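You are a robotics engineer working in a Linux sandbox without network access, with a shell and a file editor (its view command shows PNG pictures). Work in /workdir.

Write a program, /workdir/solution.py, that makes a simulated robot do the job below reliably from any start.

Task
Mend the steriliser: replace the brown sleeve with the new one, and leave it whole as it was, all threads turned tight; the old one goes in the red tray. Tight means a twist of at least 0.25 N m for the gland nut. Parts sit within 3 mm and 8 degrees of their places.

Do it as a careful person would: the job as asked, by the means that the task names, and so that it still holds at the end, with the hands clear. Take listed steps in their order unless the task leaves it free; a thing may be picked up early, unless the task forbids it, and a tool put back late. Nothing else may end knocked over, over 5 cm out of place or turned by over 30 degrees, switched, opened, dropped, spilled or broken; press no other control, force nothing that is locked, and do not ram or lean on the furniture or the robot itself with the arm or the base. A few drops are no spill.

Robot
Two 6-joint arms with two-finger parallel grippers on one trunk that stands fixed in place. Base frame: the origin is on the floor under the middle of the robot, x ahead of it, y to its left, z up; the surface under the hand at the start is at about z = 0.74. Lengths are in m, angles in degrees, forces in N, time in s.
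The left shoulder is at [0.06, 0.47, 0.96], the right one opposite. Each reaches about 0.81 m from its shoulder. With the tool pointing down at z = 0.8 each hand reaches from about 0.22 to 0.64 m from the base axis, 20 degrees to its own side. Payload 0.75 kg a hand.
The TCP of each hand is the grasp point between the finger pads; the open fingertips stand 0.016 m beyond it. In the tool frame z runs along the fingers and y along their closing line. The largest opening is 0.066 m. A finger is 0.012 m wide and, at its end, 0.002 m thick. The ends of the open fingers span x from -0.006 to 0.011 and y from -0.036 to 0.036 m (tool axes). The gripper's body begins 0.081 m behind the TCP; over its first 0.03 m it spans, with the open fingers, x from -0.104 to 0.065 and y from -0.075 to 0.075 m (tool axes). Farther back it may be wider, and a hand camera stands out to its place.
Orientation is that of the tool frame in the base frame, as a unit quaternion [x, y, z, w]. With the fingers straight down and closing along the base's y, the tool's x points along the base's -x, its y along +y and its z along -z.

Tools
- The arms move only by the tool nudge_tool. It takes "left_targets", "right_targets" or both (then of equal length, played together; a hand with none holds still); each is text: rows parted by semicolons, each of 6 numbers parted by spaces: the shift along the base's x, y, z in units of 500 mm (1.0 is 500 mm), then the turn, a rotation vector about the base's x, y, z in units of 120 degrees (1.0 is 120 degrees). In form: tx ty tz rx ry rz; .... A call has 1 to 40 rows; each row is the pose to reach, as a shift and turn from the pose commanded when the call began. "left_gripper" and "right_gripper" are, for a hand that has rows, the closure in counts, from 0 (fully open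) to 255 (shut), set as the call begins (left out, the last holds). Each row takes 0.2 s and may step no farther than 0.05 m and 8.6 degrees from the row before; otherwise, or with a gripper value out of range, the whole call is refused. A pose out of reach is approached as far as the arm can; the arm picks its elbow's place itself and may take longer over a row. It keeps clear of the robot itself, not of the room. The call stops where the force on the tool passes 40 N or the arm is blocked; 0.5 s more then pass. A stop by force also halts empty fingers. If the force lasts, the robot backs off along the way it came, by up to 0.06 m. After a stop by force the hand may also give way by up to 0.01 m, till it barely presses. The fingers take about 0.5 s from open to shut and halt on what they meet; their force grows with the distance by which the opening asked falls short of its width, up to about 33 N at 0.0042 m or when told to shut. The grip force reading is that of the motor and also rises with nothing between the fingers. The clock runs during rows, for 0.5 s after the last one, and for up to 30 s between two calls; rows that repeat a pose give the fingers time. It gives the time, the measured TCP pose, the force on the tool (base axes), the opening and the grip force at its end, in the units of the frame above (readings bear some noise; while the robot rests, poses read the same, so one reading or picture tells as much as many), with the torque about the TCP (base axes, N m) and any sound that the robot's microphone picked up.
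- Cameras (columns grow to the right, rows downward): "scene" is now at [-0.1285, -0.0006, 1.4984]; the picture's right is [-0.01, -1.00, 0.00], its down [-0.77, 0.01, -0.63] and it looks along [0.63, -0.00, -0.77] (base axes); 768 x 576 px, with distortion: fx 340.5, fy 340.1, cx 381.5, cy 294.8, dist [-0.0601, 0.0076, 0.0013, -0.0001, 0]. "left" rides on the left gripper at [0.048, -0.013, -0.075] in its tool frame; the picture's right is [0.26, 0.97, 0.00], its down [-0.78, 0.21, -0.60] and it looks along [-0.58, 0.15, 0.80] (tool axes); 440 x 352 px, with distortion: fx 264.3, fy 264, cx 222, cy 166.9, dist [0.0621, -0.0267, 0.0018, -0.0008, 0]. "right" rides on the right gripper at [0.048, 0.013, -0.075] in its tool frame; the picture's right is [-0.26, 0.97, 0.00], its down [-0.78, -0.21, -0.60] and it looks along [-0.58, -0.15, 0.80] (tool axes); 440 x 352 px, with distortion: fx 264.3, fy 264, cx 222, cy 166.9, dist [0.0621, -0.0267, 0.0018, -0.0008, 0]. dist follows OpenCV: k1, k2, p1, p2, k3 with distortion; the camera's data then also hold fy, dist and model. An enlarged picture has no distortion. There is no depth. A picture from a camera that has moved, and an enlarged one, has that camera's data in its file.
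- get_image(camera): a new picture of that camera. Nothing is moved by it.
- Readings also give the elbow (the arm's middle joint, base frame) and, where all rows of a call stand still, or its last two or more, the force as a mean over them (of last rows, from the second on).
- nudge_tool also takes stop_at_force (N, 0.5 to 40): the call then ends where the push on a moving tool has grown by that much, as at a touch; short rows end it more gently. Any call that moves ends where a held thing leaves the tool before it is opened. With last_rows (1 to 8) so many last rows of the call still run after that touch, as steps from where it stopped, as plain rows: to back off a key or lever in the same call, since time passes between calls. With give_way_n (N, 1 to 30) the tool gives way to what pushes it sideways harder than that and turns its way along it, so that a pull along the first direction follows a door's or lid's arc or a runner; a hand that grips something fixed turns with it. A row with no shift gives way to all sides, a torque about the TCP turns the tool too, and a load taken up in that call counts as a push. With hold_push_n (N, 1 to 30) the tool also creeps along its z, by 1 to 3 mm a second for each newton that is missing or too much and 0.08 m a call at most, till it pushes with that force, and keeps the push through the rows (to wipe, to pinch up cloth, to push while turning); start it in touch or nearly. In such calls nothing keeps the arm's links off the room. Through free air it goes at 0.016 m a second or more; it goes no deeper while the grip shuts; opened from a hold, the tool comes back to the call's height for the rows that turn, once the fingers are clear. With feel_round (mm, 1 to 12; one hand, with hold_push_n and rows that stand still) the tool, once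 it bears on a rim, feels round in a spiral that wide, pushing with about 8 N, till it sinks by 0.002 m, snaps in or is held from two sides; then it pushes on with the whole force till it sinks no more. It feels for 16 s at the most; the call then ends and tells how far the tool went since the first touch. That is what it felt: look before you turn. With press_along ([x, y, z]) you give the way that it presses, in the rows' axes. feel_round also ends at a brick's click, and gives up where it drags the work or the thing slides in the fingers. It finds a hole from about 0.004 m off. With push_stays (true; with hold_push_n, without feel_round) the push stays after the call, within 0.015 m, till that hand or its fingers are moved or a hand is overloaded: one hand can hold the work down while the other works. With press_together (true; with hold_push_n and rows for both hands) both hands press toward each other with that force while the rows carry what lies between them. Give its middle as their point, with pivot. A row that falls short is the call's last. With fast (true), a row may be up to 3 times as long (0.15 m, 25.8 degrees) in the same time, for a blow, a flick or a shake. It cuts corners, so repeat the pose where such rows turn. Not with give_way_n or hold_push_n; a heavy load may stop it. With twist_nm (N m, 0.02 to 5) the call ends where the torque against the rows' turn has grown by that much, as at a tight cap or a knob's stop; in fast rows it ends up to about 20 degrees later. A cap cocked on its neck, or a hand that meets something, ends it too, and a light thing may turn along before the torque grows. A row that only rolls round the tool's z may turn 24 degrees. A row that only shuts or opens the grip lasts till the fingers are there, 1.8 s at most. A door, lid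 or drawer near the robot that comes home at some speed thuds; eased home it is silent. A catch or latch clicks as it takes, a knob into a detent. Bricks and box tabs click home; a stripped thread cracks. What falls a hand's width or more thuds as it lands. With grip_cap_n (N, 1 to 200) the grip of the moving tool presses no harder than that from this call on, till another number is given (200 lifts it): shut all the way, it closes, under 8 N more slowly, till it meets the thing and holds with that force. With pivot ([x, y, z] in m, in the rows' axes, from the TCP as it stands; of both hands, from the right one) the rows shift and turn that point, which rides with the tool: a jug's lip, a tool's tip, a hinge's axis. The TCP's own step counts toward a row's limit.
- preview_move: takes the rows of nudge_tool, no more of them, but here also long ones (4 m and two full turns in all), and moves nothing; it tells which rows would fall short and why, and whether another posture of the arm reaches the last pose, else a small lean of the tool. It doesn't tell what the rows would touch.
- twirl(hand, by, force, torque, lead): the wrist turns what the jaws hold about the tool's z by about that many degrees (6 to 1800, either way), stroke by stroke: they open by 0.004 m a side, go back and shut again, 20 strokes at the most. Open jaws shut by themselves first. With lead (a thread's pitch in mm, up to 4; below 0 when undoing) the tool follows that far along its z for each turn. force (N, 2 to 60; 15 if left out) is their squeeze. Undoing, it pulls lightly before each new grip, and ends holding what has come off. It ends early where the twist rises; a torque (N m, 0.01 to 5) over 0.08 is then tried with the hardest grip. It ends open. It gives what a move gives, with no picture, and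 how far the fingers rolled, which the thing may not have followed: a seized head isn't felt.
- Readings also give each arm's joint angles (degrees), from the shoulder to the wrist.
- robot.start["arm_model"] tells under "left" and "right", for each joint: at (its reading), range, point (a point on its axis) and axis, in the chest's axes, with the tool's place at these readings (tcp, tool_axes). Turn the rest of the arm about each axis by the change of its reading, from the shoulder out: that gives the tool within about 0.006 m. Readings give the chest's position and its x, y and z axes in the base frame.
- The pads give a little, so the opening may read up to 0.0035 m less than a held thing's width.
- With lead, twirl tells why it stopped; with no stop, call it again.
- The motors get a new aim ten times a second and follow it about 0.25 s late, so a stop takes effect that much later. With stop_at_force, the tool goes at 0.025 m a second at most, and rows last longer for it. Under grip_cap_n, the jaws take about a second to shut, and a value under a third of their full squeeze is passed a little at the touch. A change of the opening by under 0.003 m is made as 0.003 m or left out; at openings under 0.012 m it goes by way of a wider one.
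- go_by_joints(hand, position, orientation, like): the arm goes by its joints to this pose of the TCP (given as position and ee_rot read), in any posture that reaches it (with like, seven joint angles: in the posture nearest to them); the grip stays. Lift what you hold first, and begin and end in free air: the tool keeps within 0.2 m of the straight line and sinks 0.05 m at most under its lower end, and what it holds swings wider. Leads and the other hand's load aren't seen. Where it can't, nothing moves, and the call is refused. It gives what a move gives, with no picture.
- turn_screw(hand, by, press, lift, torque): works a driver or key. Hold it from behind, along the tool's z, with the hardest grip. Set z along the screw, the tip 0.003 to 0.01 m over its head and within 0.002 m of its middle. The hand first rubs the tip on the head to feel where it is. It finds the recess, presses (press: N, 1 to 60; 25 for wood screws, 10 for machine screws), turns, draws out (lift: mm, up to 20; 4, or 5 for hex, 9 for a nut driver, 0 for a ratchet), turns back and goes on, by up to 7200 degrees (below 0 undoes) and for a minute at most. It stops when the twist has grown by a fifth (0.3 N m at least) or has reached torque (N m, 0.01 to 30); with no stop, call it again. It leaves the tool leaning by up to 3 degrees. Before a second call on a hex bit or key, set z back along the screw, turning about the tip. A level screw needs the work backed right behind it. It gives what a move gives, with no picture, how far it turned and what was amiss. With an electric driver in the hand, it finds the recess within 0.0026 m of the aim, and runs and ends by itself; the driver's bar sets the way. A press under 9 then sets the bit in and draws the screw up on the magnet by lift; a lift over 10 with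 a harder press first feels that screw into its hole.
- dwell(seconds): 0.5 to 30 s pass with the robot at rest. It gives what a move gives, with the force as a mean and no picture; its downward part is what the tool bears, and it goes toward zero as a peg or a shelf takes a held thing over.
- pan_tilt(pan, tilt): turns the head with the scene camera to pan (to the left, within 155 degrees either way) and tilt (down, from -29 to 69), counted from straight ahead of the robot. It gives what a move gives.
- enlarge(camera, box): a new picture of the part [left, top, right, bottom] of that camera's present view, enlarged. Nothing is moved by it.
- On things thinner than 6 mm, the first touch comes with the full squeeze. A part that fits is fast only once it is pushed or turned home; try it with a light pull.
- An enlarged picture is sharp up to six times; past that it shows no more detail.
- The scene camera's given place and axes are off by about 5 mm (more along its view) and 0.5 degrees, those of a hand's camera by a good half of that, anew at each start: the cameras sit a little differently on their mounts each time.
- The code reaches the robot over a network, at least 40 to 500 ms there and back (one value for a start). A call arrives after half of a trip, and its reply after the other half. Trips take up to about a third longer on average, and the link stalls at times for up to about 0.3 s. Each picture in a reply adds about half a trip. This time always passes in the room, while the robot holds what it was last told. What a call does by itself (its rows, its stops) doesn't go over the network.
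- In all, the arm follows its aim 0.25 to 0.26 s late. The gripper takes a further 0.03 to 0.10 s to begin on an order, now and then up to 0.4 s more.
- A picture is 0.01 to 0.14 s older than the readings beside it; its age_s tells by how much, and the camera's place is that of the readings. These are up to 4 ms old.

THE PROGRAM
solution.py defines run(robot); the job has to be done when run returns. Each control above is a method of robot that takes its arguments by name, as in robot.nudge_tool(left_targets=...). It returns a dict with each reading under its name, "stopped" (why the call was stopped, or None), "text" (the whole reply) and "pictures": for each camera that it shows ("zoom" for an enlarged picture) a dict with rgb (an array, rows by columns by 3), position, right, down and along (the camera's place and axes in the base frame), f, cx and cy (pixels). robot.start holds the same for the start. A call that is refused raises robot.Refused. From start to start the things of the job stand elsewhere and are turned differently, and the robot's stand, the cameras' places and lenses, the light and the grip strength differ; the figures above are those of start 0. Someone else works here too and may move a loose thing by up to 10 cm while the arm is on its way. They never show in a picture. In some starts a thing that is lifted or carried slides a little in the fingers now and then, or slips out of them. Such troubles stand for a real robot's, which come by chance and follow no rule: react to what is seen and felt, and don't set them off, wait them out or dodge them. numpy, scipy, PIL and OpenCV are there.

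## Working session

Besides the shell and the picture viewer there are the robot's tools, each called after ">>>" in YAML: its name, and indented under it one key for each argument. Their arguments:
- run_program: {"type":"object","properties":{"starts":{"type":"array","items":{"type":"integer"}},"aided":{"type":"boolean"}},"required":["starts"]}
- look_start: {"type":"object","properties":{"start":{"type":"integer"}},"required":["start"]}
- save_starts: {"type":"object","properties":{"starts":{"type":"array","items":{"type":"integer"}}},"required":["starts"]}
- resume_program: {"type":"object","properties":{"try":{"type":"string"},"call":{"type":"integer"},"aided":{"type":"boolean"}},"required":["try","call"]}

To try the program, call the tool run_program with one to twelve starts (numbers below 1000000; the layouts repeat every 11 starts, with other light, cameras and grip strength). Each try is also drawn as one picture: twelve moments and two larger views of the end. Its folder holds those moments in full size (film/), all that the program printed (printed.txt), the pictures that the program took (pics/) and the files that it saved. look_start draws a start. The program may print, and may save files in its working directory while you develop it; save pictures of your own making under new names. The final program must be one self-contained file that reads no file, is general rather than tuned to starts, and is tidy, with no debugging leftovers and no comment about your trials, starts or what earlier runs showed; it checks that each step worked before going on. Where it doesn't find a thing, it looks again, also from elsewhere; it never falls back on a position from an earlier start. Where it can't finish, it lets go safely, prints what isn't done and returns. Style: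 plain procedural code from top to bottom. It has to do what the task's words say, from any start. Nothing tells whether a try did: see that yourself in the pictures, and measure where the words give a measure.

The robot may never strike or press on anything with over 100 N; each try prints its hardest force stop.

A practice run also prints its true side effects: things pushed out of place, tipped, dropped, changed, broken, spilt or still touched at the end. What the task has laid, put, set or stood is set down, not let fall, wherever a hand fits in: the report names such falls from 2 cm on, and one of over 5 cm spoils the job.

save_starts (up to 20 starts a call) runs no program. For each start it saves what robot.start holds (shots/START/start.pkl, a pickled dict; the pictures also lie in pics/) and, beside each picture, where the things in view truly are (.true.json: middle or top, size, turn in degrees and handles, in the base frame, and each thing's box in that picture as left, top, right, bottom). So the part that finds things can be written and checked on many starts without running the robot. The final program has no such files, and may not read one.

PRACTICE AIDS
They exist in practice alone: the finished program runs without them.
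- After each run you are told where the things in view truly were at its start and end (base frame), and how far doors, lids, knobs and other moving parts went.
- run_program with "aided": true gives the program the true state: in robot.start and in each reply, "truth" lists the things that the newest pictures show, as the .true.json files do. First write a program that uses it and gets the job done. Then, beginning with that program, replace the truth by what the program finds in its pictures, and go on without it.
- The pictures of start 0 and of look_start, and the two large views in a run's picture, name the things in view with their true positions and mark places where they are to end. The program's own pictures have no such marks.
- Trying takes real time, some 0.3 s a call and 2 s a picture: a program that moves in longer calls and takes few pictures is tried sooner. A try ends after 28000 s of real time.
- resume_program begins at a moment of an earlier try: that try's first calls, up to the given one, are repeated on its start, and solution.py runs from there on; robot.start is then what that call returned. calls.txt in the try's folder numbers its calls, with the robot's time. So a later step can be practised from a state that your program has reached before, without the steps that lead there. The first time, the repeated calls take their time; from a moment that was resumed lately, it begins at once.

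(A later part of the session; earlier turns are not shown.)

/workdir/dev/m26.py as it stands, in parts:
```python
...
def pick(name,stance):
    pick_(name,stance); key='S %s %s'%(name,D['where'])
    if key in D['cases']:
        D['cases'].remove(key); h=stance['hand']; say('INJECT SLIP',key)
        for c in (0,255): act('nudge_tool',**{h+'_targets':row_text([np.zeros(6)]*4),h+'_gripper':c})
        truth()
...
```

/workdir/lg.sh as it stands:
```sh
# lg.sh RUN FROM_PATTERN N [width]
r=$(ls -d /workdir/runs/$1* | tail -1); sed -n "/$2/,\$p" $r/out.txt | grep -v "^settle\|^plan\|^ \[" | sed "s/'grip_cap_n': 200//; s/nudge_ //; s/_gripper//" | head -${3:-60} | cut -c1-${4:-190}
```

>>> run_program:
  starts: [58,59,60,61,62]
  aided: true

```text
start 58: the program ran to its end; ended at 1024 s after 605 calls; force stops 0; side effects: none; picture: runs/037_start58/film.png
truly, at the start (base frame, m): new sleeve middle [0.406, 0.173, 0.823], turned 124.0 degrees; gland nut middle [0.436, 0.06, 0.9], turned -90.0 degrees; lamp cover middle [0.436, 0.06, 0.921], turned -90.0 degrees; scrap top [0.406, -0.135, 0.754], turned -90.0 degrees; red tray middle [0.406, -0.135, 0.765], turned -90.0 degrees; lamp chamber middle [0.436, 0.06, 0.822], turned -90.0 degrees; beige work board middle [0.391, 0.06, 0.775], turned -90.0 degrees; blue water sample middle [0.397, -0.295, 0.754], turned -178.0 degrees; brown sample box left front ear middle [0.309, -0.382, 0.741], turned to -0.0 degrees (shut 90.0, open 0.0); brown sample box left side middle [0.399, -0.382, 0.741], turned to 0.0 degrees (shut 90.0, open 0.0)
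truly, at the end (base frame, m): new sleeve middle [0.436, 0.061, 0.842], turned 91.0 degrees; gland nut middle [0.436, 0.061, 0.9], turned -144.0 degrees; lamp cover middle [0.436, 0.061, 0.921], turned -125.0 degrees; brown sleeve middle [0.407, -0.132, 0.768], turned 93.0 degrees; scrap top [0.406, -0.135, 0.754], turned -90.0 degrees; brown sample box inner wall middle [0.262, -0.485, 0.741], turned to 0.0 degrees (shut 90.0, open 0.0); brown sample box wall top middle [0.286, -0.485, 0.741], turned to -0.0 degrees (shut 90.0, open 0.0); brown sample box front wall middle [0.311, -0.485, 0.741], turned to -0.0 degrees (shut 90.0, open 0.0); brown sample box left front ear middle [0.309, -0.382, 0.741], turned to -0.0 degrees (shut 90.0, open 0.0); brown sample box middle [0.399, -0.485, 0.741], turned -90.0 degrees; brown sample box left side middle [0.399, -0.382, 0.741], turned to 0.0 degrees (shut 90.0, open 0.0); brown sample box right front ear middle [0.309, -0.588, 0.741], turned to -0.0 degrees (shut 90.0, open 0.0); blue water sample middle [0.397, -0.295, 0.754], turned -178.0 degrees; brown sample box right side middle [0.4, -0.588, 0.741], turned to 0.0 degrees (shut 90.0, open 0.0); brown sample box back wall middle [0.488, -0.485, 0.741], turned to -0.0 degrees (shut 90.0, open 0.0); brown sample box left back ear middle [0.487, -0.382, 0.741], turned to 0.0 degrees (shut 90.0, open 0.0)
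truly, parts that move: brown sample box left front ear turns from 90 (shut) to 0 (open) degrees: -0 at the start, -0 to -0 on the way, -0 at the end; brown sample box left side turns from 90 (shut) to 0 (open) degrees: 0 at the start, 0 to 0 on the way, 0 at the end; brown sample box inner wall turns from 90 (shut) to 0 (open) degrees: 0 at the start, 0 to 0 on the way, 0 at the end; brown sample box wall top turns from 90 (shut) to 0 (open) degrees: -0 at the start, -0 to -0 on the way, -0 at the end; brown sample box front wall turns from 90 (shut) to 0 (open) degrees: -0 at the start, -0 to -0 on the way, -0 at the end; brown sample box right front ear turns from 90 (shut) to 0 (open) degrees: -0 at the start, -0 to -0 on the way, -0 at the end; brown sample box right side turns from 90 (shut) to 0 (open) degrees: 0 at the start, 0 to 0 on the way, 0 at the end; brown sample box back wall turns from 90 (shut) to 0 (open) degrees: -0 at the start, -0 to -0 on the way, -0 at the end
layout 3 ['S lamp aside', 'S old sleeve tray', 'S nut aside']
Trying again: the lamp slipped out of the fingers
Trying again: the nut slipped out of the fingers
Trying again: the old sleeve slipped out of the fingers
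The steriliser is mended.

start 59: the program ran to its end; ended at 1039 s after 603 calls; force stops 0; side effects: none; picture: runs/037_start59/film.png
truly, at the start (base frame, m): new sleeve middle [0.412, 0.214, 0.823], turned -66.0 degrees; gland nut middle [0.436, 0.06, 0.9], turned -90.0 degrees; lamp cover middle [0.436, 0.06, 0.921], turned -90.0 degrees; scrap top [0.406, -0.135, 0.754], turned -90.0 degrees; lamp chamber middle [0.436, 0.06, 0.822], turned -90.0 degrees; red tray middle [0.406, -0.135, 0.765], turned -90.0 degrees; beige work board middle [0.391, 0.06, 0.775], turned -90.0 degrees; blue water sample middle [0.397, -0.295, 0.754], turned -178.0 degrees; steriliser leaflet middle [0.666, 0.134, 0.873], turned -92.0 degrees; brown sample box left front ear middle [0.309, -0.382, 0.741], turned to -0.0 degrees (shut 90.0, open 0.0)
truly, at the end (base frame, m): new sleeve middle [0.438, 0.054, 0.842], turned 180.0 degrees; lamp tube middle [0.439, 0.053, 0.857], turned -89.0 degrees; gland nut middle [0.438, 0.054, 0.9], turned -75.0 degrees; lamp cover middle [0.438, 0.054, 0.921], turned -88.0 degrees; brown sleeve middle [0.411, -0.131, 0.768], turned -85.0 degrees; scrap top [0.405, -0.133, 0.754], turned -91.0 degrees; brown sample box inner wall middle [0.262, -0.485, 0.741], turned to 0.0 degrees (shut 90.0, open 0.0); brown sample box wall top middle [0.286, -0.485, 0.741], turned to -0.0 degrees (shut 90.0, open 0.0); brown sample box front wall middle [0.311, -0.485, 0.741], turned to -0.0 degrees (shut 90.0, open 0.0); brown sample box left front ear middle [0.309, -0.382, 0.741], turned to -0.0 degrees (shut 90.0, open 0.0); brown sample box middle [0.399, -0.485, 0.741], turned -90.0 degrees; brown sample box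 left side middle [0.399, -0.382, 0.741], turned to 0.0 degrees (shut 90.0, open 0.0); brown sample box right front ear middle [0.309, -0.588, 0.741], turned to -0.0 degrees (shut 90.0, open 0.0); blue water sample middle [0.397, -0.295, 0.754], turned -178.0 degrees; brown sample box right side middle [0.4, -0.588, 0.741], turned to 0.0 degrees (shut 90.0, open 0.0); brown sample box back wall middle [0.488, -0.485, 0.741], turned to -0.0 degrees (shut 90.0, open 0.0)
truly, parts that move: brown sample box left front ear turns from 90 (shut) to 0 (open) degrees: -0 at the start, -0 to -0 on the way, -0 at the end; brown sample box left side turns from 90 (shut) to 0 (open) degrees: 0 at the start, 0 to 0 on the way, 0 at the end; brown sample box inner wall turns from 90 (shut) to 0 (open) degrees: 0 at the start, 0 to 0 on the way, 0 at the end; brown sample box wall top turns from 90 (shut) to 0 (open) degrees: -0 at the start, -0 to -0 on the way, -0 at the end; brown sample box front wall turns from 90 (shut) to 0 (open) degrees: -0 at the start, -0 to -0 on the way, -0 at the end; brown sample box right front ear turns from 90 (shut) to 0 (open) degrees: -0 at the start, -0 to -0 on the way, -0 at the end; brown sample box right side turns from 90 (shut) to 0 (open) degrees: 0 at the start, 0 to 0 on the way, 0 at the end; brown sample box back wall turns from 90 (shut) to 0 (open) degrees: -0 at the start, -0 to -0 on the way, -0 at the end
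layout 4 ['S cover aside', 'S new sleeve chamber']
Trying again: the cover slipped out of the fingers
Trying again: the new sleeve slipped out of the fingers
Trying again: the nut is not where it was
The steriliser is mended.

start 60: the program ran to its end; ended at 900 s after 516 calls; force stops 0; side effects: none; picture: runs/037_start60/film.png
truly, at the start (base frame, m): new sleeve middle [0.385, 0.185, 0.823], turned 47.0 degrees; gland nut middle [0.386, 0.01, 0.9], turned -90.0 degrees; lamp cover middle [0.386, 0.01, 0.921], turned -90.0 degrees; scrap top [0.356, -0.185, 0.754], turned -90.0 degrees; lamp chamber middle [0.386, 0.01, 0.822], turned -90.0 degrees; beige work board middle [0.341, 0.01, 0.775], turned -90.0 degrees; red tray middle [0.356, -0.185, 0.765], turned -90.0 degrees; steriliser leaflet middle [0.641, 0.011, 0.873], turned -82.0 degrees; blue water sample middle [0.346, -0.345, 0.754], turned -178.0 degrees
truly, at the end (base frame, m): gland nut middle [0.387, 0.009, 0.9], turned -66.0 degrees; lamp cover middle [0.387, 0.009, 0.921], turned -44.0 degrees; brown sleeve middle [0.332, -0.202, 0.768], turned -89.0 degrees; scrap top [0.356, -0.185, 0.754], turned -90.0 degrees; brown sample box left front ear middle [0.259, -0.432, 0.741], turned to -0.0 degrees (shut 90.0, open 0.0); blue water sample middle [0.346, -0.345, 0.754], turned -178.0 degrees; brown sample box left side middle [0.349, -0.432, 0.741], turned to 0.0 degrees (shut 90.0, open 0.0); brown sample box front wall middle [0.261, -0.535, 0.741], turned to -0.0 degrees (shut 90.0, open 0.0); brown sample box wall top middle [0.236, -0.535, 0.741], turned to -0.0 degrees (shut 90.0, open 0.0); brown sample box inner wall middle [0.212, -0.535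, 0.741], turned to 0.0 degrees (shut 90.0, open 0.0); brown sample box middle [0.349, -0.535, 0.741], turned -90.0 degrees; brown sample box left back ear middle [0.437, -0.432, 0.741], turned to 0.0 degrees (shut 90.0, open 0.0); brown sample box right front ear middle [0.259, -0.638, 0.741], turned to -0.0 degrees (shut 90.0, open 0.0); brown sample box back wall middle [0.438, -0.535, 0.741], turned to -0.0 degrees (shut 90.0, open 0.0); brown sample box right side middle [0.349, -0.638, 0.741], turned to 0.0 degrees (shut 90.0, open 0.0)
truly, parts that move: brown sample box left front ear turns from 90 (shut) to 0 (open) degrees: -0 at the start, -0 to -0 on the way, -0 at the end; brown sample box left side turns from 90 (shut) to 0 (open) degrees: 0 at the start, 0 to 0 on the way, 0 at the end; brown sample box front wall turns from 90 (shut) to 0 (open) degrees: -0 at the start, -0 to -0 on the way, -0 at the end; brown sample box wall top turns from 90 (shut) to 0 (open) degrees: -0 at the start, -0 to -0 on the way, -0 at the end; brown sample box inner wall turns from 90 (shut) to 0 (open) degrees: 0 at the start, 0 to 0 on the way, 0 at the end; brown sample box left back ear turns from 90 (shut) to 0 (open) degrees: 0 at the start, 0 to 0 on the way, 0 at the end; brown sample box back wall turns from 90 (shut) to 0 (open) degrees: -0 at the start, -0 to -0 on the way, -0 at the end; brown sample box right front ear turns from 90 (shut) to 0 (open) degrees: -0 at the start, -0 to -0 on the way, -0 at the end
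layout 5 ['M old sleeve tray', 'M lamp chamber']
Trying again: the right arm cannot reach a pose that it needs
Trying again: the old sleeve slipped out of the fingers
Trying again: the lamp slipped out of the fingers
The steriliser is mended.

start 61: the program ran to its end; ended at 831 s after 489 calls; force stops 0; side effects: none; picture: runs/037_start61/film.png
truly, at the start (base frame, m): new sleeve middle [0.528, 0.211, 0.823], turned -168.0 degrees; gland nut middle [0.486, 0.11, 0.9], turned -90.0 degrees; lamp cover middle [0.486, 0.11, 0.921], turned -90.0 degrees; scrap top [0.456, -0.085, 0.754], turned -90.0 degrees; red tray middle [0.456, -0.085, 0.765], turned -90.0 degrees; lamp chamber middle [0.486, 0.11, 0.822], turned -90.0 degrees; beige work board middle [0.441, 0.11, 0.775], turned -90.0 degrees; blue water sample middle [0.447, -0.245, 0.754], turned -178.0 degrees; brown sample box left front ear middle [0.359, -0.332, 0.741], turned to -0.0 degrees (shut 90.0, open 0.0); brown sample box left side middle [0.449, -0.332, 0.741], turned to 0.0 degrees (shut 90.0, open 0.0)
truly, at the end (base frame, m): new sleeve middle [0.486, 0.108, 0.842], turned 175.0 degrees; gland nut middle [0.486, 0.108, 0.9], turned -45.0 degrees; lamp cover middle [0.486, 0.108, 0.921], turned -97.0 degrees; brown sleeve middle [0.454, -0.089, 0.768], turned -32.0 degrees; scrap top [0.456, -0.085, 0.754], turned -90.0 degrees; brown sample box inner wall middle [0.312, -0.435, 0.741], turned to 0.0 degrees (shut 90.0, open 0.0); brown sample box wall top middle [0.336, -0.435, 0.741], turned to -0.0 degrees (shut 90.0, open 0.0); brown sample box front wall middle [0.361, -0.435, 0.741], turned to -0.0 degrees (shut 90.0, open 0.0); brown sample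 box right front ear middle [0.359, -0.538, 0.741], turned to -0.0 degrees (shut 90.0, open 0.0); brown sample box left front ear middle [0.359, -0.332, 0.741], turned to -0.0 degrees (shut 90.0, open 0.0); brown sample box middle [0.449, -0.435, 0.741], turned -90.0 degrees; brown sample box right side middle [0.45, -0.538, 0.741], turned to 0.0 degrees (shut 90.0, open 0.0); brown sample box left side middle [0.449, -0.332, 0.741], turned to 0.0 degrees (shut 90.0, open 0.0); red water sample middle [0.387, -0.635, 0.754], turned 174.0 degrees; blue water sample middle [0.447, -0.245, 0.754], turned -178.0 degrees
truly, parts that move: brown sample box left front ear turns from 90 (shut) to 0 (open) degrees: -0 at the start, -0 to -0 on the way, -0 at the end; brown sample box left side turns from 90 (shut) to 0 (open) degrees: 0 at the start, 0 to 0 on the way, 0 at the end; brown sample box inner wall turns from 90 (shut) to 0 (open) degrees: 0 at the start, 0 to 0 on the way, 0 at the end; brown sample box wall top turns from 90 (shut) to 0 (open) degrees: -0 at the start, -0 to -0 on the way, -0 at the end; brown sample box front wall turns from 90 (shut) to 0 (open) degrees: -0 at the start, -0 to -0 on the way, -0 at the end; brown sample box right front ear turns from 90 (shut) to 0 (open) degrees: -0 at the start, -0 to -0 on the way, -0 at the end; brown sample box right side turns from 90 (shut) to 0 (open) degrees: 0 at the start, 0 to 0 on the way, 0 at the end; brown sample box back wall turns from 90 (shut) to 0 (open) degrees: -0 at the start, -0 to -0 on the way, -0 at the end
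layout 6 ['M cover aside', 'M nut aside']
Trying again: the cover slipped out of the fingers
Trying again: the nut slipped out of the fingers
The steriliser is mended.

start 62: the program ran to its end; ended at 1505 s after 952 calls; force stops 10, the hardest at 47 N; side effects: uv chamber is still touched; uv sleeve is still touched; uv nut is still touched; picture: runs/037_start62/film.png
truly, at the start (base frame, m): new sleeve middle [0.536, 0.099, 0.823], turned -94.0 degrees; gland nut middle [0.436, 0.11, 0.9], turned -90.0 degrees; lamp cover middle [0.436, 0.11, 0.921], turned -90.0 degrees; scrap top [0.406, -0.085, 0.754], turned -90.0 degrees; lamp chamber middle [0.436, 0.11, 0.822], turned -90.0 degrees; red tray middle [0.406, -0.085, 0.765], turned -90.0 degrees; beige work board middle [0.391, 0.11, 0.775], turned -90.0 degrees; blue water sample middle [0.396, -0.245, 0.754], turned -178.0 degrees; brown sample box left front ear middle [0.309, -0.332, 0.741], turned to -0.0 degrees (shut 90.0, open 0.0); steriliser leaflet middle [0.684, 0.183, 0.873], turned -89.0 degrees; brown sample box left side middle [0.399, -0.332, 0.741], turned to 0.0 degrees (shut 90.0, open 0.0)
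truly, at the end (base frame, m): new sleeve middle [0.436, 0.143, 0.842], turned 31.0 degrees; lamp tube middle [0.363, 0.282, 0.824], turned -100.0 degrees; gland nut middle [0.425, 0.127, 0.937], turned -50.0 degrees; lamp cover middle [0.277, 0.108, 0.766], turned -170.0 degrees; brown sleeve middle [0.407, -0.082, 0.768], turned 82.0 degrees; scrap top [0.408, -0.088, 0.754], turned -90.0 degrees; lamp chamber middle [0.436, 0.143, 0.822], turned -91.0 degrees; beige work board middle [0.393, 0.107, 0.775], turned -90.0 degrees; steriliser leaflet middle [0.684, 0.183, 0.873], turned -89.0 degrees; red tray middle [0.408, -0.088, 0.765], turned -90.0 degrees; brown sample box inner wall middle [0.262, -0.435, 0.741], turned to 0.0 degrees (shut 90.0, open 0.0); brown sample box wall top middle [0.286, -0.435, 0.741], turned to -0.0 degrees (shut 90.0, open 0.0); brown sample box front wall middle [0.311, -0.435, 0.741], turned to -0.0 degrees (shut 90.0, open 0.0); brown sample box right front ear middle [0.309, -0.538, 0.741], turned to -0.0 degrees (shut 90.0, open 0.0); brown sample box left front ear middle [0.309, -0.332, 0.741], turned to -0.0 degrees (shut 90.0, open 0.0); brown sample box middle [0.399, -0.435, 0.741], turned -90.0 degrees
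truly, parts that move: brown sample box left front ear turns from 90 (shut) to 0 (open) degrees: -0 at the start, -0 to -0 on the way, -0 at the end; brown sample box left side turns from 90 (shut) to 0 (open) degrees: 0 at the start, 0 to 0 on the way, 0 at the end; brown sample box inner wall turns from 90 (shut) to 0 (open) degrees: 0 at the start, 0 to 0 on the way, 0 at the end; brown sample box wall top turns from 90 (shut) to 0 (open) degrees: -0 at the start, -0 to -0 on the way, -0 at the end; brown sample box front wall turns from 90 (shut) to 0 (open) degrees: -0 at the start, -0 to -0 on the way, -0 at the end; brown sample box right front ear turns from 90 (shut) to 0 (open) degrees: -0 at the start, -0 to -0 on the way, -0 at the end; brown sample box right side turns from 90 (shut) to 0 (open) degrees: 0 at the start, 0 to 0 on the way, 0 at the end; brown sample box back wall turns from 90 (shut) to 0 (open) degrees: -0 at the start, -0 to -0 on the way, -0 at the end
layout 7 ['M new sleeve chamber', 'M nut chamber']
Trying again: the new sleeve slipped out of the fingers
Trying again: the left arm was stopped on its way
Trying again: the new sleeve does not go in
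Trying again: the nut slipped out of the fingers
Trying again: the nut does not go in
Trying again: the nut does not go in
Trying again: the nut does not go in
Trying again: the nut does not go in
Trying again: there is no way to set the nut down
Trying again: the left hand met something
Trying again: the chamber is not where it was
Trying again: the nut does not go in
Trying again: the nut does not go in
Stopped: the nut did not get to its place
Not done: tighten the gland nut; put the lamp back; press the cover on; see that the brown sleeve still lies in the tray
The left hand is not clear: the chamber is not where it was
```

```bash
cd /workdir; cp -r src bak/src_037; sed -n '/INJECT SLIP/,$p' runs/037_start62/out.txt | grep -v "^settle\|^ \[\|^plan\|^travel\|^cand" | sed "s/'grip_cap_n': 200//; s/nudge_ //; s/_gripper//" | cut -c1-170 | awk '/TROUBLE|INJECT|TRUE new|TRUE lamp ch|TRUE gland|stop|=====|line up|lower|seated/' | head -70
```

```text
INJECT SLIP M new sleeve chamber
      TRUE new sleeve [-92.  19.  14.] [0.031, 0.031, 0.146] yaw -14.0 tilt 88 [0.741, 0.786]
      TRUE gland nut [-128.   88.   13.] [0.046, 0.046, 0.026] yaw 0.0 tilt 0 [0.75, 0.776]
      TRUE lamp chamber [-2. -2. 72.] [0.13, 0.1, 0.145] yaw -87.0 tilt 0 [0.75, 0.895]
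TROUBLE the new sleeve slipped out of the fingers
seated new sleeve 0.2564 0.063
TROUBLE the left arm was stopped on its way
line up new sleeve [ 0.35 -0.82  4.51 -0.29 -0.77  0.  ]
lower -2.1307
  #329 t551 l {'stop_at_force': 20} p [ 20.3 -13.3 158.4] F [1.1, -5.3, 4.3] Tz 0.2 o 0.0216 28.6 stopped in row 15 (left hand): the force on the tool changed by as much 
lower 77.0588
  #331 t554 l {'stop_at_force': 20} p [ 21.1 -13.9 158.1] F [-2.5, 3.7, 2.9] Tz -0.05 o 0.0216 28.9 stopped in row 6 (left hand): the force on the tool changed by as much
lower 76.8434
  #333 t556 l {'stop_at_force': 20} p [ 21.1 -13.9 157.8] F [-3.8, 5.0, 1.8] Tz -0.13 o 0.0216 28.9 stopped in row 7 (left hand): the force on the tool changed by as much
lower 76.5204
  #335 t560 l {'stop_at_force': 20} p [ 20.9 -14.1 157.6] F [-1.4, -1.2, 3.1] Tz -0.04 o 0.0215 29.2 stopped in row 7 (left hand): the force on the tool changed by as muc
lower 76.4015
line up new sleeve [ 0.28  0.28 -2.3  -0.01 -0.32  0.  ]
lower 1.0039
  #347 t577 l {'stop_at_force': 20} p [ 20.6 -14.  157.6] F [-1.7, 2.2, 2.0] Tz -0.08 o 0.0216 29.0 stopped in row 17 (left hand): the force on the tool changed by as muc
lower 77.3643
  #349 t580 l {'stop_at_force': 20} p [ 20.6 -14.1 157.5] F [-1.6, -2.6, 3.8] Tz 0.07 o 0.0215 28.8 stopped in row 7 (left hand): the force on the tool changed by as much
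lower 77.2643
  #351 t583 l {'stop_at_force': 20} p [ 20.8 -14.2 157.5] F [-1.1, -3.6, 4.4] Tz 0.19 o 0.0215 29.3 stopped in row 6 (left hand): the force on the tool changed by as much
lower 77.267
  #353 t586 l {'stop_at_force': 20} p [ 21.1 -14.4 157.5] F [-0.7, -3.4, 4.5] Tz 0.14 o 0.0215 29.0 stopped in row 7 (left hand): the force on the tool changed by as much
lower 77.271
line up new sleeve [-0.47  0.95 -1.28  0.06  0.11 -0.  ]
lower 1.8655
  #365 t603 l {'stop_at_force': 20} p [ 19.2 -13.5 157.8] F [-0.7, 1.4, 2.7] Tz -0.05 o 0.0215 29.2 stopped in row 16 (left hand): the force on the tool changed by as muc
lower 78.2766
  #367 t606 l {'stop_at_force': 20} p [ 19.3 -14.  157.8] F [0.4, -3.3, 1.9] Tz 0.13 o 0.0213 29.2 stopped in row 7 (left hand): the force on the tool changed by as much 
lower 78.1898
  #369 t609 l {'stop_at_force': 20} p [ 19.4 -14.4 157.7] F [0.3, -2.1, 2.9] Tz 0.05 o 0.0213 28.5 stopped in row 7 (left hand): the force on the tool changed by as much 
lower 78.2086
  #371 t612 l {'stop_at_force': 20} p [ 19.4 -14.7 157.6] F [1.6, -5.5, 3.2] Tz 0.21 o 0.0213 29.4 stopped in row 6 (left hand): the force on the tool changed by as much 
lower 78.122
TROUBLE the new sleeve does not go in
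lower 0.3351
line up new sleeve [ 0.32  0.12  1.41  0.06 -0.18  0.  ]
lower 0.6763
  #428 t705 l {'stop_at_force': 20} p [ 26.6  -2.  163.6] F [1.5, -0.5, 2.1] Tz -0.15 o 0.0215 28.8
lower 0.2631
seated new sleeve 0.689 0.4792
===== nut chamber
INJECT SLIP M nut chamber
      TRUE new sleeve [ 26. -10.  92.] [0.031, 0.031, 0.146] yaw -113.0 tilt 0 [0.769, 0.915]
      TRUE gland nut [-99.  10.  13.] [0.046, 0.046, 0.026] yaw 97.0 tilt 180 [0.75, 0.776]
      TRUE lamp chamber [ 26. -10.  72.] [0.13, 0.1, 0.145] yaw -87.0 tilt 0 [0.75, 0.895]
TROUBLE the nut slipped out of the fingers
seated nut 0.2399 0.0
line up nut [-0.55  1.37  2.5  -0.18  0.1   0.  ]
line up nut [ 0.5  -0.43 -0.62 -0.22 -0.67  0.  ]
lower 14.8687
lower 14.5368
lower 14.3159
lower 14.3946
line up nut [ 0.35 -1.48  4.94 -0.67 -0.39  0.  ]
line up nut [ 0.47  0.36 -1.97  0.25  0.14 -0.  ]
  #529 t876 l {'stop_at_force': 20} p [ 26.3  -9.6 189. ] F [-3.7, 5.6, -2.1] Tz 0.0 o 0.0454 29.2 stopped in row 8 (left hand): the force on the tool changed by as much 
lower 27.5319
lower 10.5153
lower 10.4186
lower 10.3569
line up nut [ 0.2   0.26 -0.62 -0.11 -0.15  0.  ]
lower 12.3111
lower 11.4451
lower 10.9652
lower 10.997
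TROUBLE the nut does not go in
```

View /workdir/runs/037_start62/film.png

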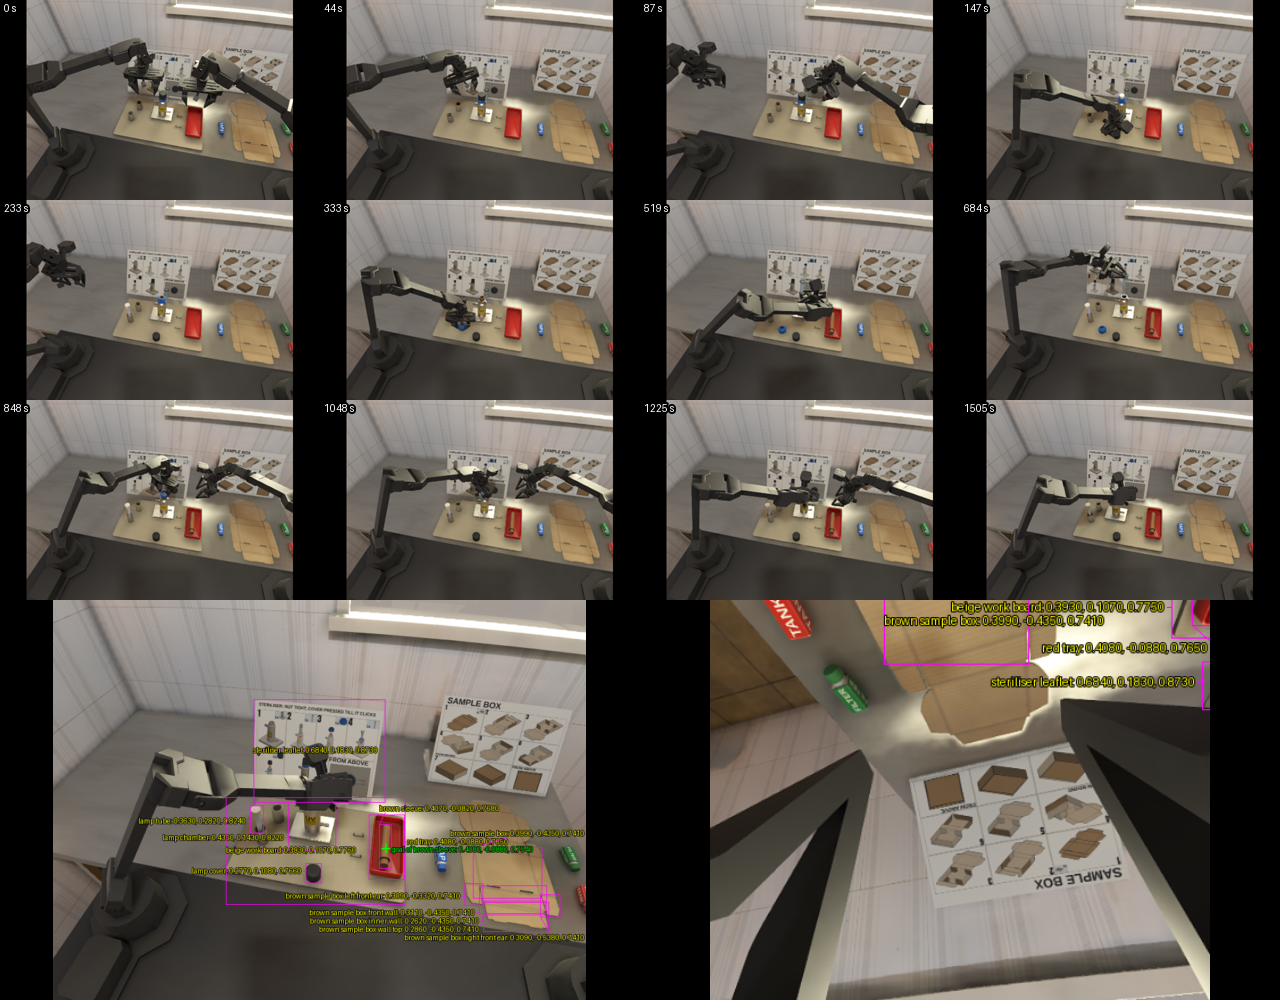

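```bash
cd /workdir && awk '/TROUBLE the left arm was stopped/{exit} {print}' runs/037_start62/out.txt | grep -v "^settle\|^ \[\|^cand" | sed "s/'grip_cap_n': 200//; s/nudge_ //; s/_gripper//" | cut -c1-260 | tail -16; echo; grep -B8 "TROUBLE the right arm cannot reach" runs/037_start60/out.txt | cut -c1-200
```

```text
  #289 t487 l  p [-98.8  17.3  44.8] F [-1.3, 3.2, -0.1] Tz 0.01 o 0.05 0.1
match new sleeve [(290, 190, 0.72)] 0.72 moved [-0.83  0.3   1.35  0.22 -0.08  0.05] ERR [-0.7  0.3  0.4] tilt 87.4/88
  #291 t490 l  p [-96.5  10.1  24.6] F [-3.0, 3.2, 1.2] Tz 0.0 o 0.05 0.1
  #292 t491 l  p [-96.8   9.9  24.2] F [0.3, -3.1, 5.0] Tz -0.01 o 0.0499 0.0
  #293 t493 l  p [-96.8  10.   24.2] F [-1.0, -2.3, 10.5] Tz 0.07 o 0.0498 0.0
  #294 t494 l  p [-96.8  10.   24.3] F [-1.5, -2.0, 13.5] Tz 0.09 o 0.0498 0.0
  #295 t495 l  p [-96.8   9.9  24.4] F [-2.9, 0.2, 12.1] Tz 0.02 o 0.0498 0.2
  #296 t497 l  p [-96.8  10.1  24.4] F [-1.6, -0.9, 7.8] Tz 0.06 o 0.0496 0.1
  #297 t498 l  p [-96.7  10.   24.3] F [-2.5, -0.5, 17.4] Tz 0.04 o 0.0498 0.1
  #298 t500 l {'left': 255, } p [-97.8  11.8  21.2] F [-0.5, -1.7, 10.5] Tz 0.01 o 0.0218 28.9
  #299 t502 l  p [-97.7  15.6  44. ] F [0.3, -1.3, -1.4] Tz -0.01 o 0.0218 29.2
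match new sleeve [(300, 93, 0.25), (301, 172, 0.55)] 0.44 moved [-1.61  4.76 -3.46  0.59 -0.1  -1.72] ERR [-0.6  4.3 -1.6] tilt 86.3/88
match new sleeve [(300, 93, 0.27), (301, 177, 0.54)] 0.45 moved [-1.7   5.5  -2.73  0.05  0.08 -1.93] ERR [-0.4  5.  -1.6] tilt 86.8/88
travel left 3 0.004 17
  #302 t509 l  p [ -5.3  -7.2 196.8] F [-1.8, 6.3, -0.1] Tz -0.09 o 0.0217 28.7 left hand out of reach, approached as far as the arm can: row 19 (row 19: the arm would meet the other arm; short by 0.004 m and 1.0 degrees)
  #303 t510 go_by_ l  p [ -5.4  -7.  194.5] F [0.3, -1.2, 0.9] Tz 0.12 o 0.0216 28.9

  #132 t258 nudge_ r {'stop_at_force': 20} p [-75.3 171.  155.3] F [-3.1, -8.3, 0.1] Tz -0.02 o 0.0265 33.0
lower 9.337
  #133 t260 nudge_ r  p [-75.  171.1 152.9] F [-0.4, -0.2, 2.0] Tz -0.02 o 0.0265 33.0
lower 6.9552
  #134 t263 nudge_ r  p [-75.7 170.6 152.1] F [-0.9, -5.3, -1.9] Tz 0.0 o 0.0265 32.9
lower 6.0891
  #135 t266 nudge_ r  p [-75.4 171.2 155.9] F [-3.0, -8.5, -0.7] Tz 0.02 o 0.0265 32.7
lower 9.9669
TROUBLE the right arm cannot reach a pose that it needs
```

```bash
cd /workdir && grep -B34 -A26 "TROUBLE the right arm cannot reach" runs/037_start60/out.txt | grep -v "^match" | sed "s/'grip_cap_n': 200//; s/nudge_ //; s/_gripper//" | cut -c1-170; grep "plan lamp" runs/037_start60/out.txt | head -5;  grep "plan lamp" runs/033_start60/out.txt | head -5; grep -h "^lower" runs/03[3-7]_*/out.txt | awk '{v=$2; b=(v<-4)?"<-4":(v<0)?"-4..0":(v<2)?"0..2":(v<4)?"2..4":(v<8)?"4..8":">8"; c[b]++} END{for(k in c) print k,c[k]}'
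```

```text
settle right [-0.05  2.03  7.51] [ 0.63 -0.16  0.19] [ 0.05 -0.97 -1.47 -0.12  0.37  0.16] 0.6517
  #115 t234 r  p [-77.  171.4 221.3] F [0.9, 2.0, -0.3] Tz -0.02 o 0.0265 32.5
line up lamp [ 1.53  1.27  4.69  0.59 -0.16 -0.  ]
  #118 t237 r  p [-76.4 170.  218.5] F [-0.4, -1.5, -1.7] Tz -0.04 o 0.0265 33.0
settle right [1.33 3.17 7.53] [ 0.8  -0.31  0.09] [-0.04 -1.4  -1.55  0.09  0.26 -0.05] 0.9991
  #119 t238 r  p [-75.1 171.4 225.5] F [2.8, 7.6, 1.1] Tz 0.0 o 0.0265 32.9
settle right [-0.79 -0.59  0.47] [-0.1  -0.02  0.02] [-0.01 -1.53 -1.37  0.04  0.25 -0.02] 0.9991
  #120 t240 r  p [-76.4 169.6 220.2] F [-1.3, -0.9, -2.5] Tz -0.01 o 0.0265 32.7
settle right [0.76 3.31 5.8 ] [ 0.67 -0.11  0.09] [-0.03 -1.2  -2.    0.16  0.66 -0.08] 0.7338
  #121 t241 r  p [-76.1 172.2 231.4] F [0.5, 1.9, 0.2] Tz -0.02 o 0.0265 33.2
line up lamp [ 0.1  -1.9  -5.36 -0.37  0.07  0.  ]
  #124 t244 r  p [-74.8 170.8 224.7] F [-2.1, -4.7, -0.8] Tz 0.03 o 0.0265 33.2
settle right [-0.59  0.7   1.39] [ 0.08 -0.15 -0.04] [ 0.02 -1.64 -1.36  0.04  0.07 -0.06] 0.5139
  #125 t246 r  p [-75.2 172.1 228.9] F [2.3, 4.1, -0.5] Tz 0.04 o 0.0265 33.1
settle right [-0.83 -2.31 -2.93] [-0.57  0.09  0.09] [ 0.04 -1.54 -1.4   0.    0.3  -0.1 ] 0.5139
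  #126 t247 r  p [-75.7 172.3 232.6] F [2.1, 4.7, 0.1] Tz 0.01 o 0.0265 33.5
settle right [-1.47 -2.28 -6.59] [-0.49  0.54 -0.23] [ 0.01 -1.74 -0.69  0.08 -0.07  0.03] 0.5
  #127 t248 r  p [-76.3 170.5 224. ] F [-2.6, -5.2, -2.7] Tz -0.03 o 0.0265 32.6
line up lamp [ 0.15 -1.97 -3.03 -0.62  0.03  0.  ]
  #130 t252 r  p [-75.  170.9 202.3] F [1.9, 7.3, 2.3] Tz 0.0 o 0.0265 32.9
lower 9.3645
  #131 t254 r  p [-76.7 170.2 196.1] F [1.8, 2.2, 1.5] Tz 0.01 o 0.0265 33.0
lower 3.1074
  #132 t258 r {'stop_at_force': 20} p [-75.3 171.  155.3] F [-3.1, -8.3, 0.1] Tz -0.02 o 0.0265 33.0
lower 9.337
  #133 t260 r  p [-75.  171.1 152.9] F [-0.4, -0.2, 2.0] Tz -0.02 o 0.0265 33.0
lower 6.9552
  #134 t263 r  p [-75.7 170.6 152.1] F [-0.9, -5.3, -1.9] Tz 0.0 o 0.0265 32.9
lower 6.0891
  #135 t266 r  p [-75.4 171.2 155.9] F [-3.0, -8.5, -0.7] Tz 0.02 o 0.0265 32.7
lower 9.9669
TROUBLE the right arm cannot reach a pose that it needs
CHECKPOINT t135 135
  #136 t267 l {'left': 0, } p [-123.4  430.7  362.7] F [-0.8, -0.8, 0.2] Tz 0.0 o 0.066 0.1
  #137 t268 go_by_ l  p [-123.4  430.7  362.7] F [-0.2, -0.8, 1.6] Tz 0.04 o 0.066 0.1
  #138 t271 r  p [-76.7 172.6 208.9] F [-0.9, -4.7, -2.6] Tz 0.0 o 0.0265 33.3
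  #139 t272 go_by_ r  p [-76.1 174.1 214.4] F [-1.2, -4.6, -2.1] Tz 0.01 o 0.0265 32.9
  #146 t276 r  p [-76.9 172.4 214.9] F [3.8, 12.2, 1.6] Tz -0.01 o 0.0265 33.0
settle right [ 1.34  0.22 11.45] [ 0.58 -0.1  -0.  ] [-0.05 -2.07 -1.13  0.04  0.19 -0.11] 0.7668
  #147 t278 r  p [-74.3 171.6 228.9] F [-1.5, -3.1, -2.9] Tz -0.02 o 0.0265 33.3
settle right [-1.66 -1.52 -2.65] [-0.38  0.06  0.01] [ 0.02 -2.22 -0.66 -0.04  0.06 -0.05] 0.886
  #148 t279 r  p [-76.8 170.  225.2] F [3.3, 5.9, 1.4] Tz 0.0 o 0.0265 32.5
settle right [1.12 1.3  1.16] [ 0.1  -0.07  0.14] [-0.01 -1.79 -1.38  0.02  0.51 -0.16] 0.5379
  #149 t281 r  p [-75.6 170.6 230.4] F [-2.7, -5.8, -2.4] Tz 0.02 o 0.0265 33.2
line up lamp [-0.19  0.24 -4.32 -0.07 -0.06 -0.  ]
  #152 t284 r  p [-75.6 171.6 203.8] F [3.5, 8.6, 1.9] Tz -0.03 o 0.0265 33.1
lower 5.7338
  #153 t286 r  p [-75.8 171.7 200.8] F [1.7, 5.3, 1.8] Tz 0.01 o 0.0265 33.1
lower 2.7337
  #154 t290 r {'stop_at_force': 20} p [-75.  171.5 165.7] F [-0.1, 0.5, 3.4] Tz 0.01 o 0.0265 32.1
lower 14.6865
  #155 t292 r  p [-75.2 171.3 158.8] F [-2.1, -3.5, 0.7] Tz 0.0 o 0.0265 33.6
lower 7.7766
plan lamp aside left 40 0 0 2.9484 1.4908 [ 63.76  18.15  71.76 -27.52  56.82  36.29]
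plan lamp aside right 40 0 0 2.0907 1.3141 [ 49.31  23.03  64.51  20.03  61.17 -36.12]
plan lamp chamber left 40 0 0 2.8859 1.4623 [ 33.46  -5.72 124.06  44.38  46.97 -90.1 ]
plan lamp chamber right 40 0 0 1.7683 0.5015 [68.74 54.23 29.99 -1.26 58.4  -1.17]
plan lamp aside left 40 0 2.9422 1.4866 [ 63.76  18.1   71.86 -27.48  56.71  36.24]
plan lamp aside right 40 0 2.1173 1.3155 [ 49.32  23.01  64.6   19.95  61.05 -36.03]
plan lamp chamber left 40 0 2.9045 1.4617 [ 33.48  -5.84 124.19  44.37  46.93 -90.06]
plan lamp chamber right 40 0 1.8161 0.5338 [68.76 54.43 29.61 -1.31 58.57 -1.12]
>8 98
-4..0 77
4..8 28
2..4 34
0..2 133
```

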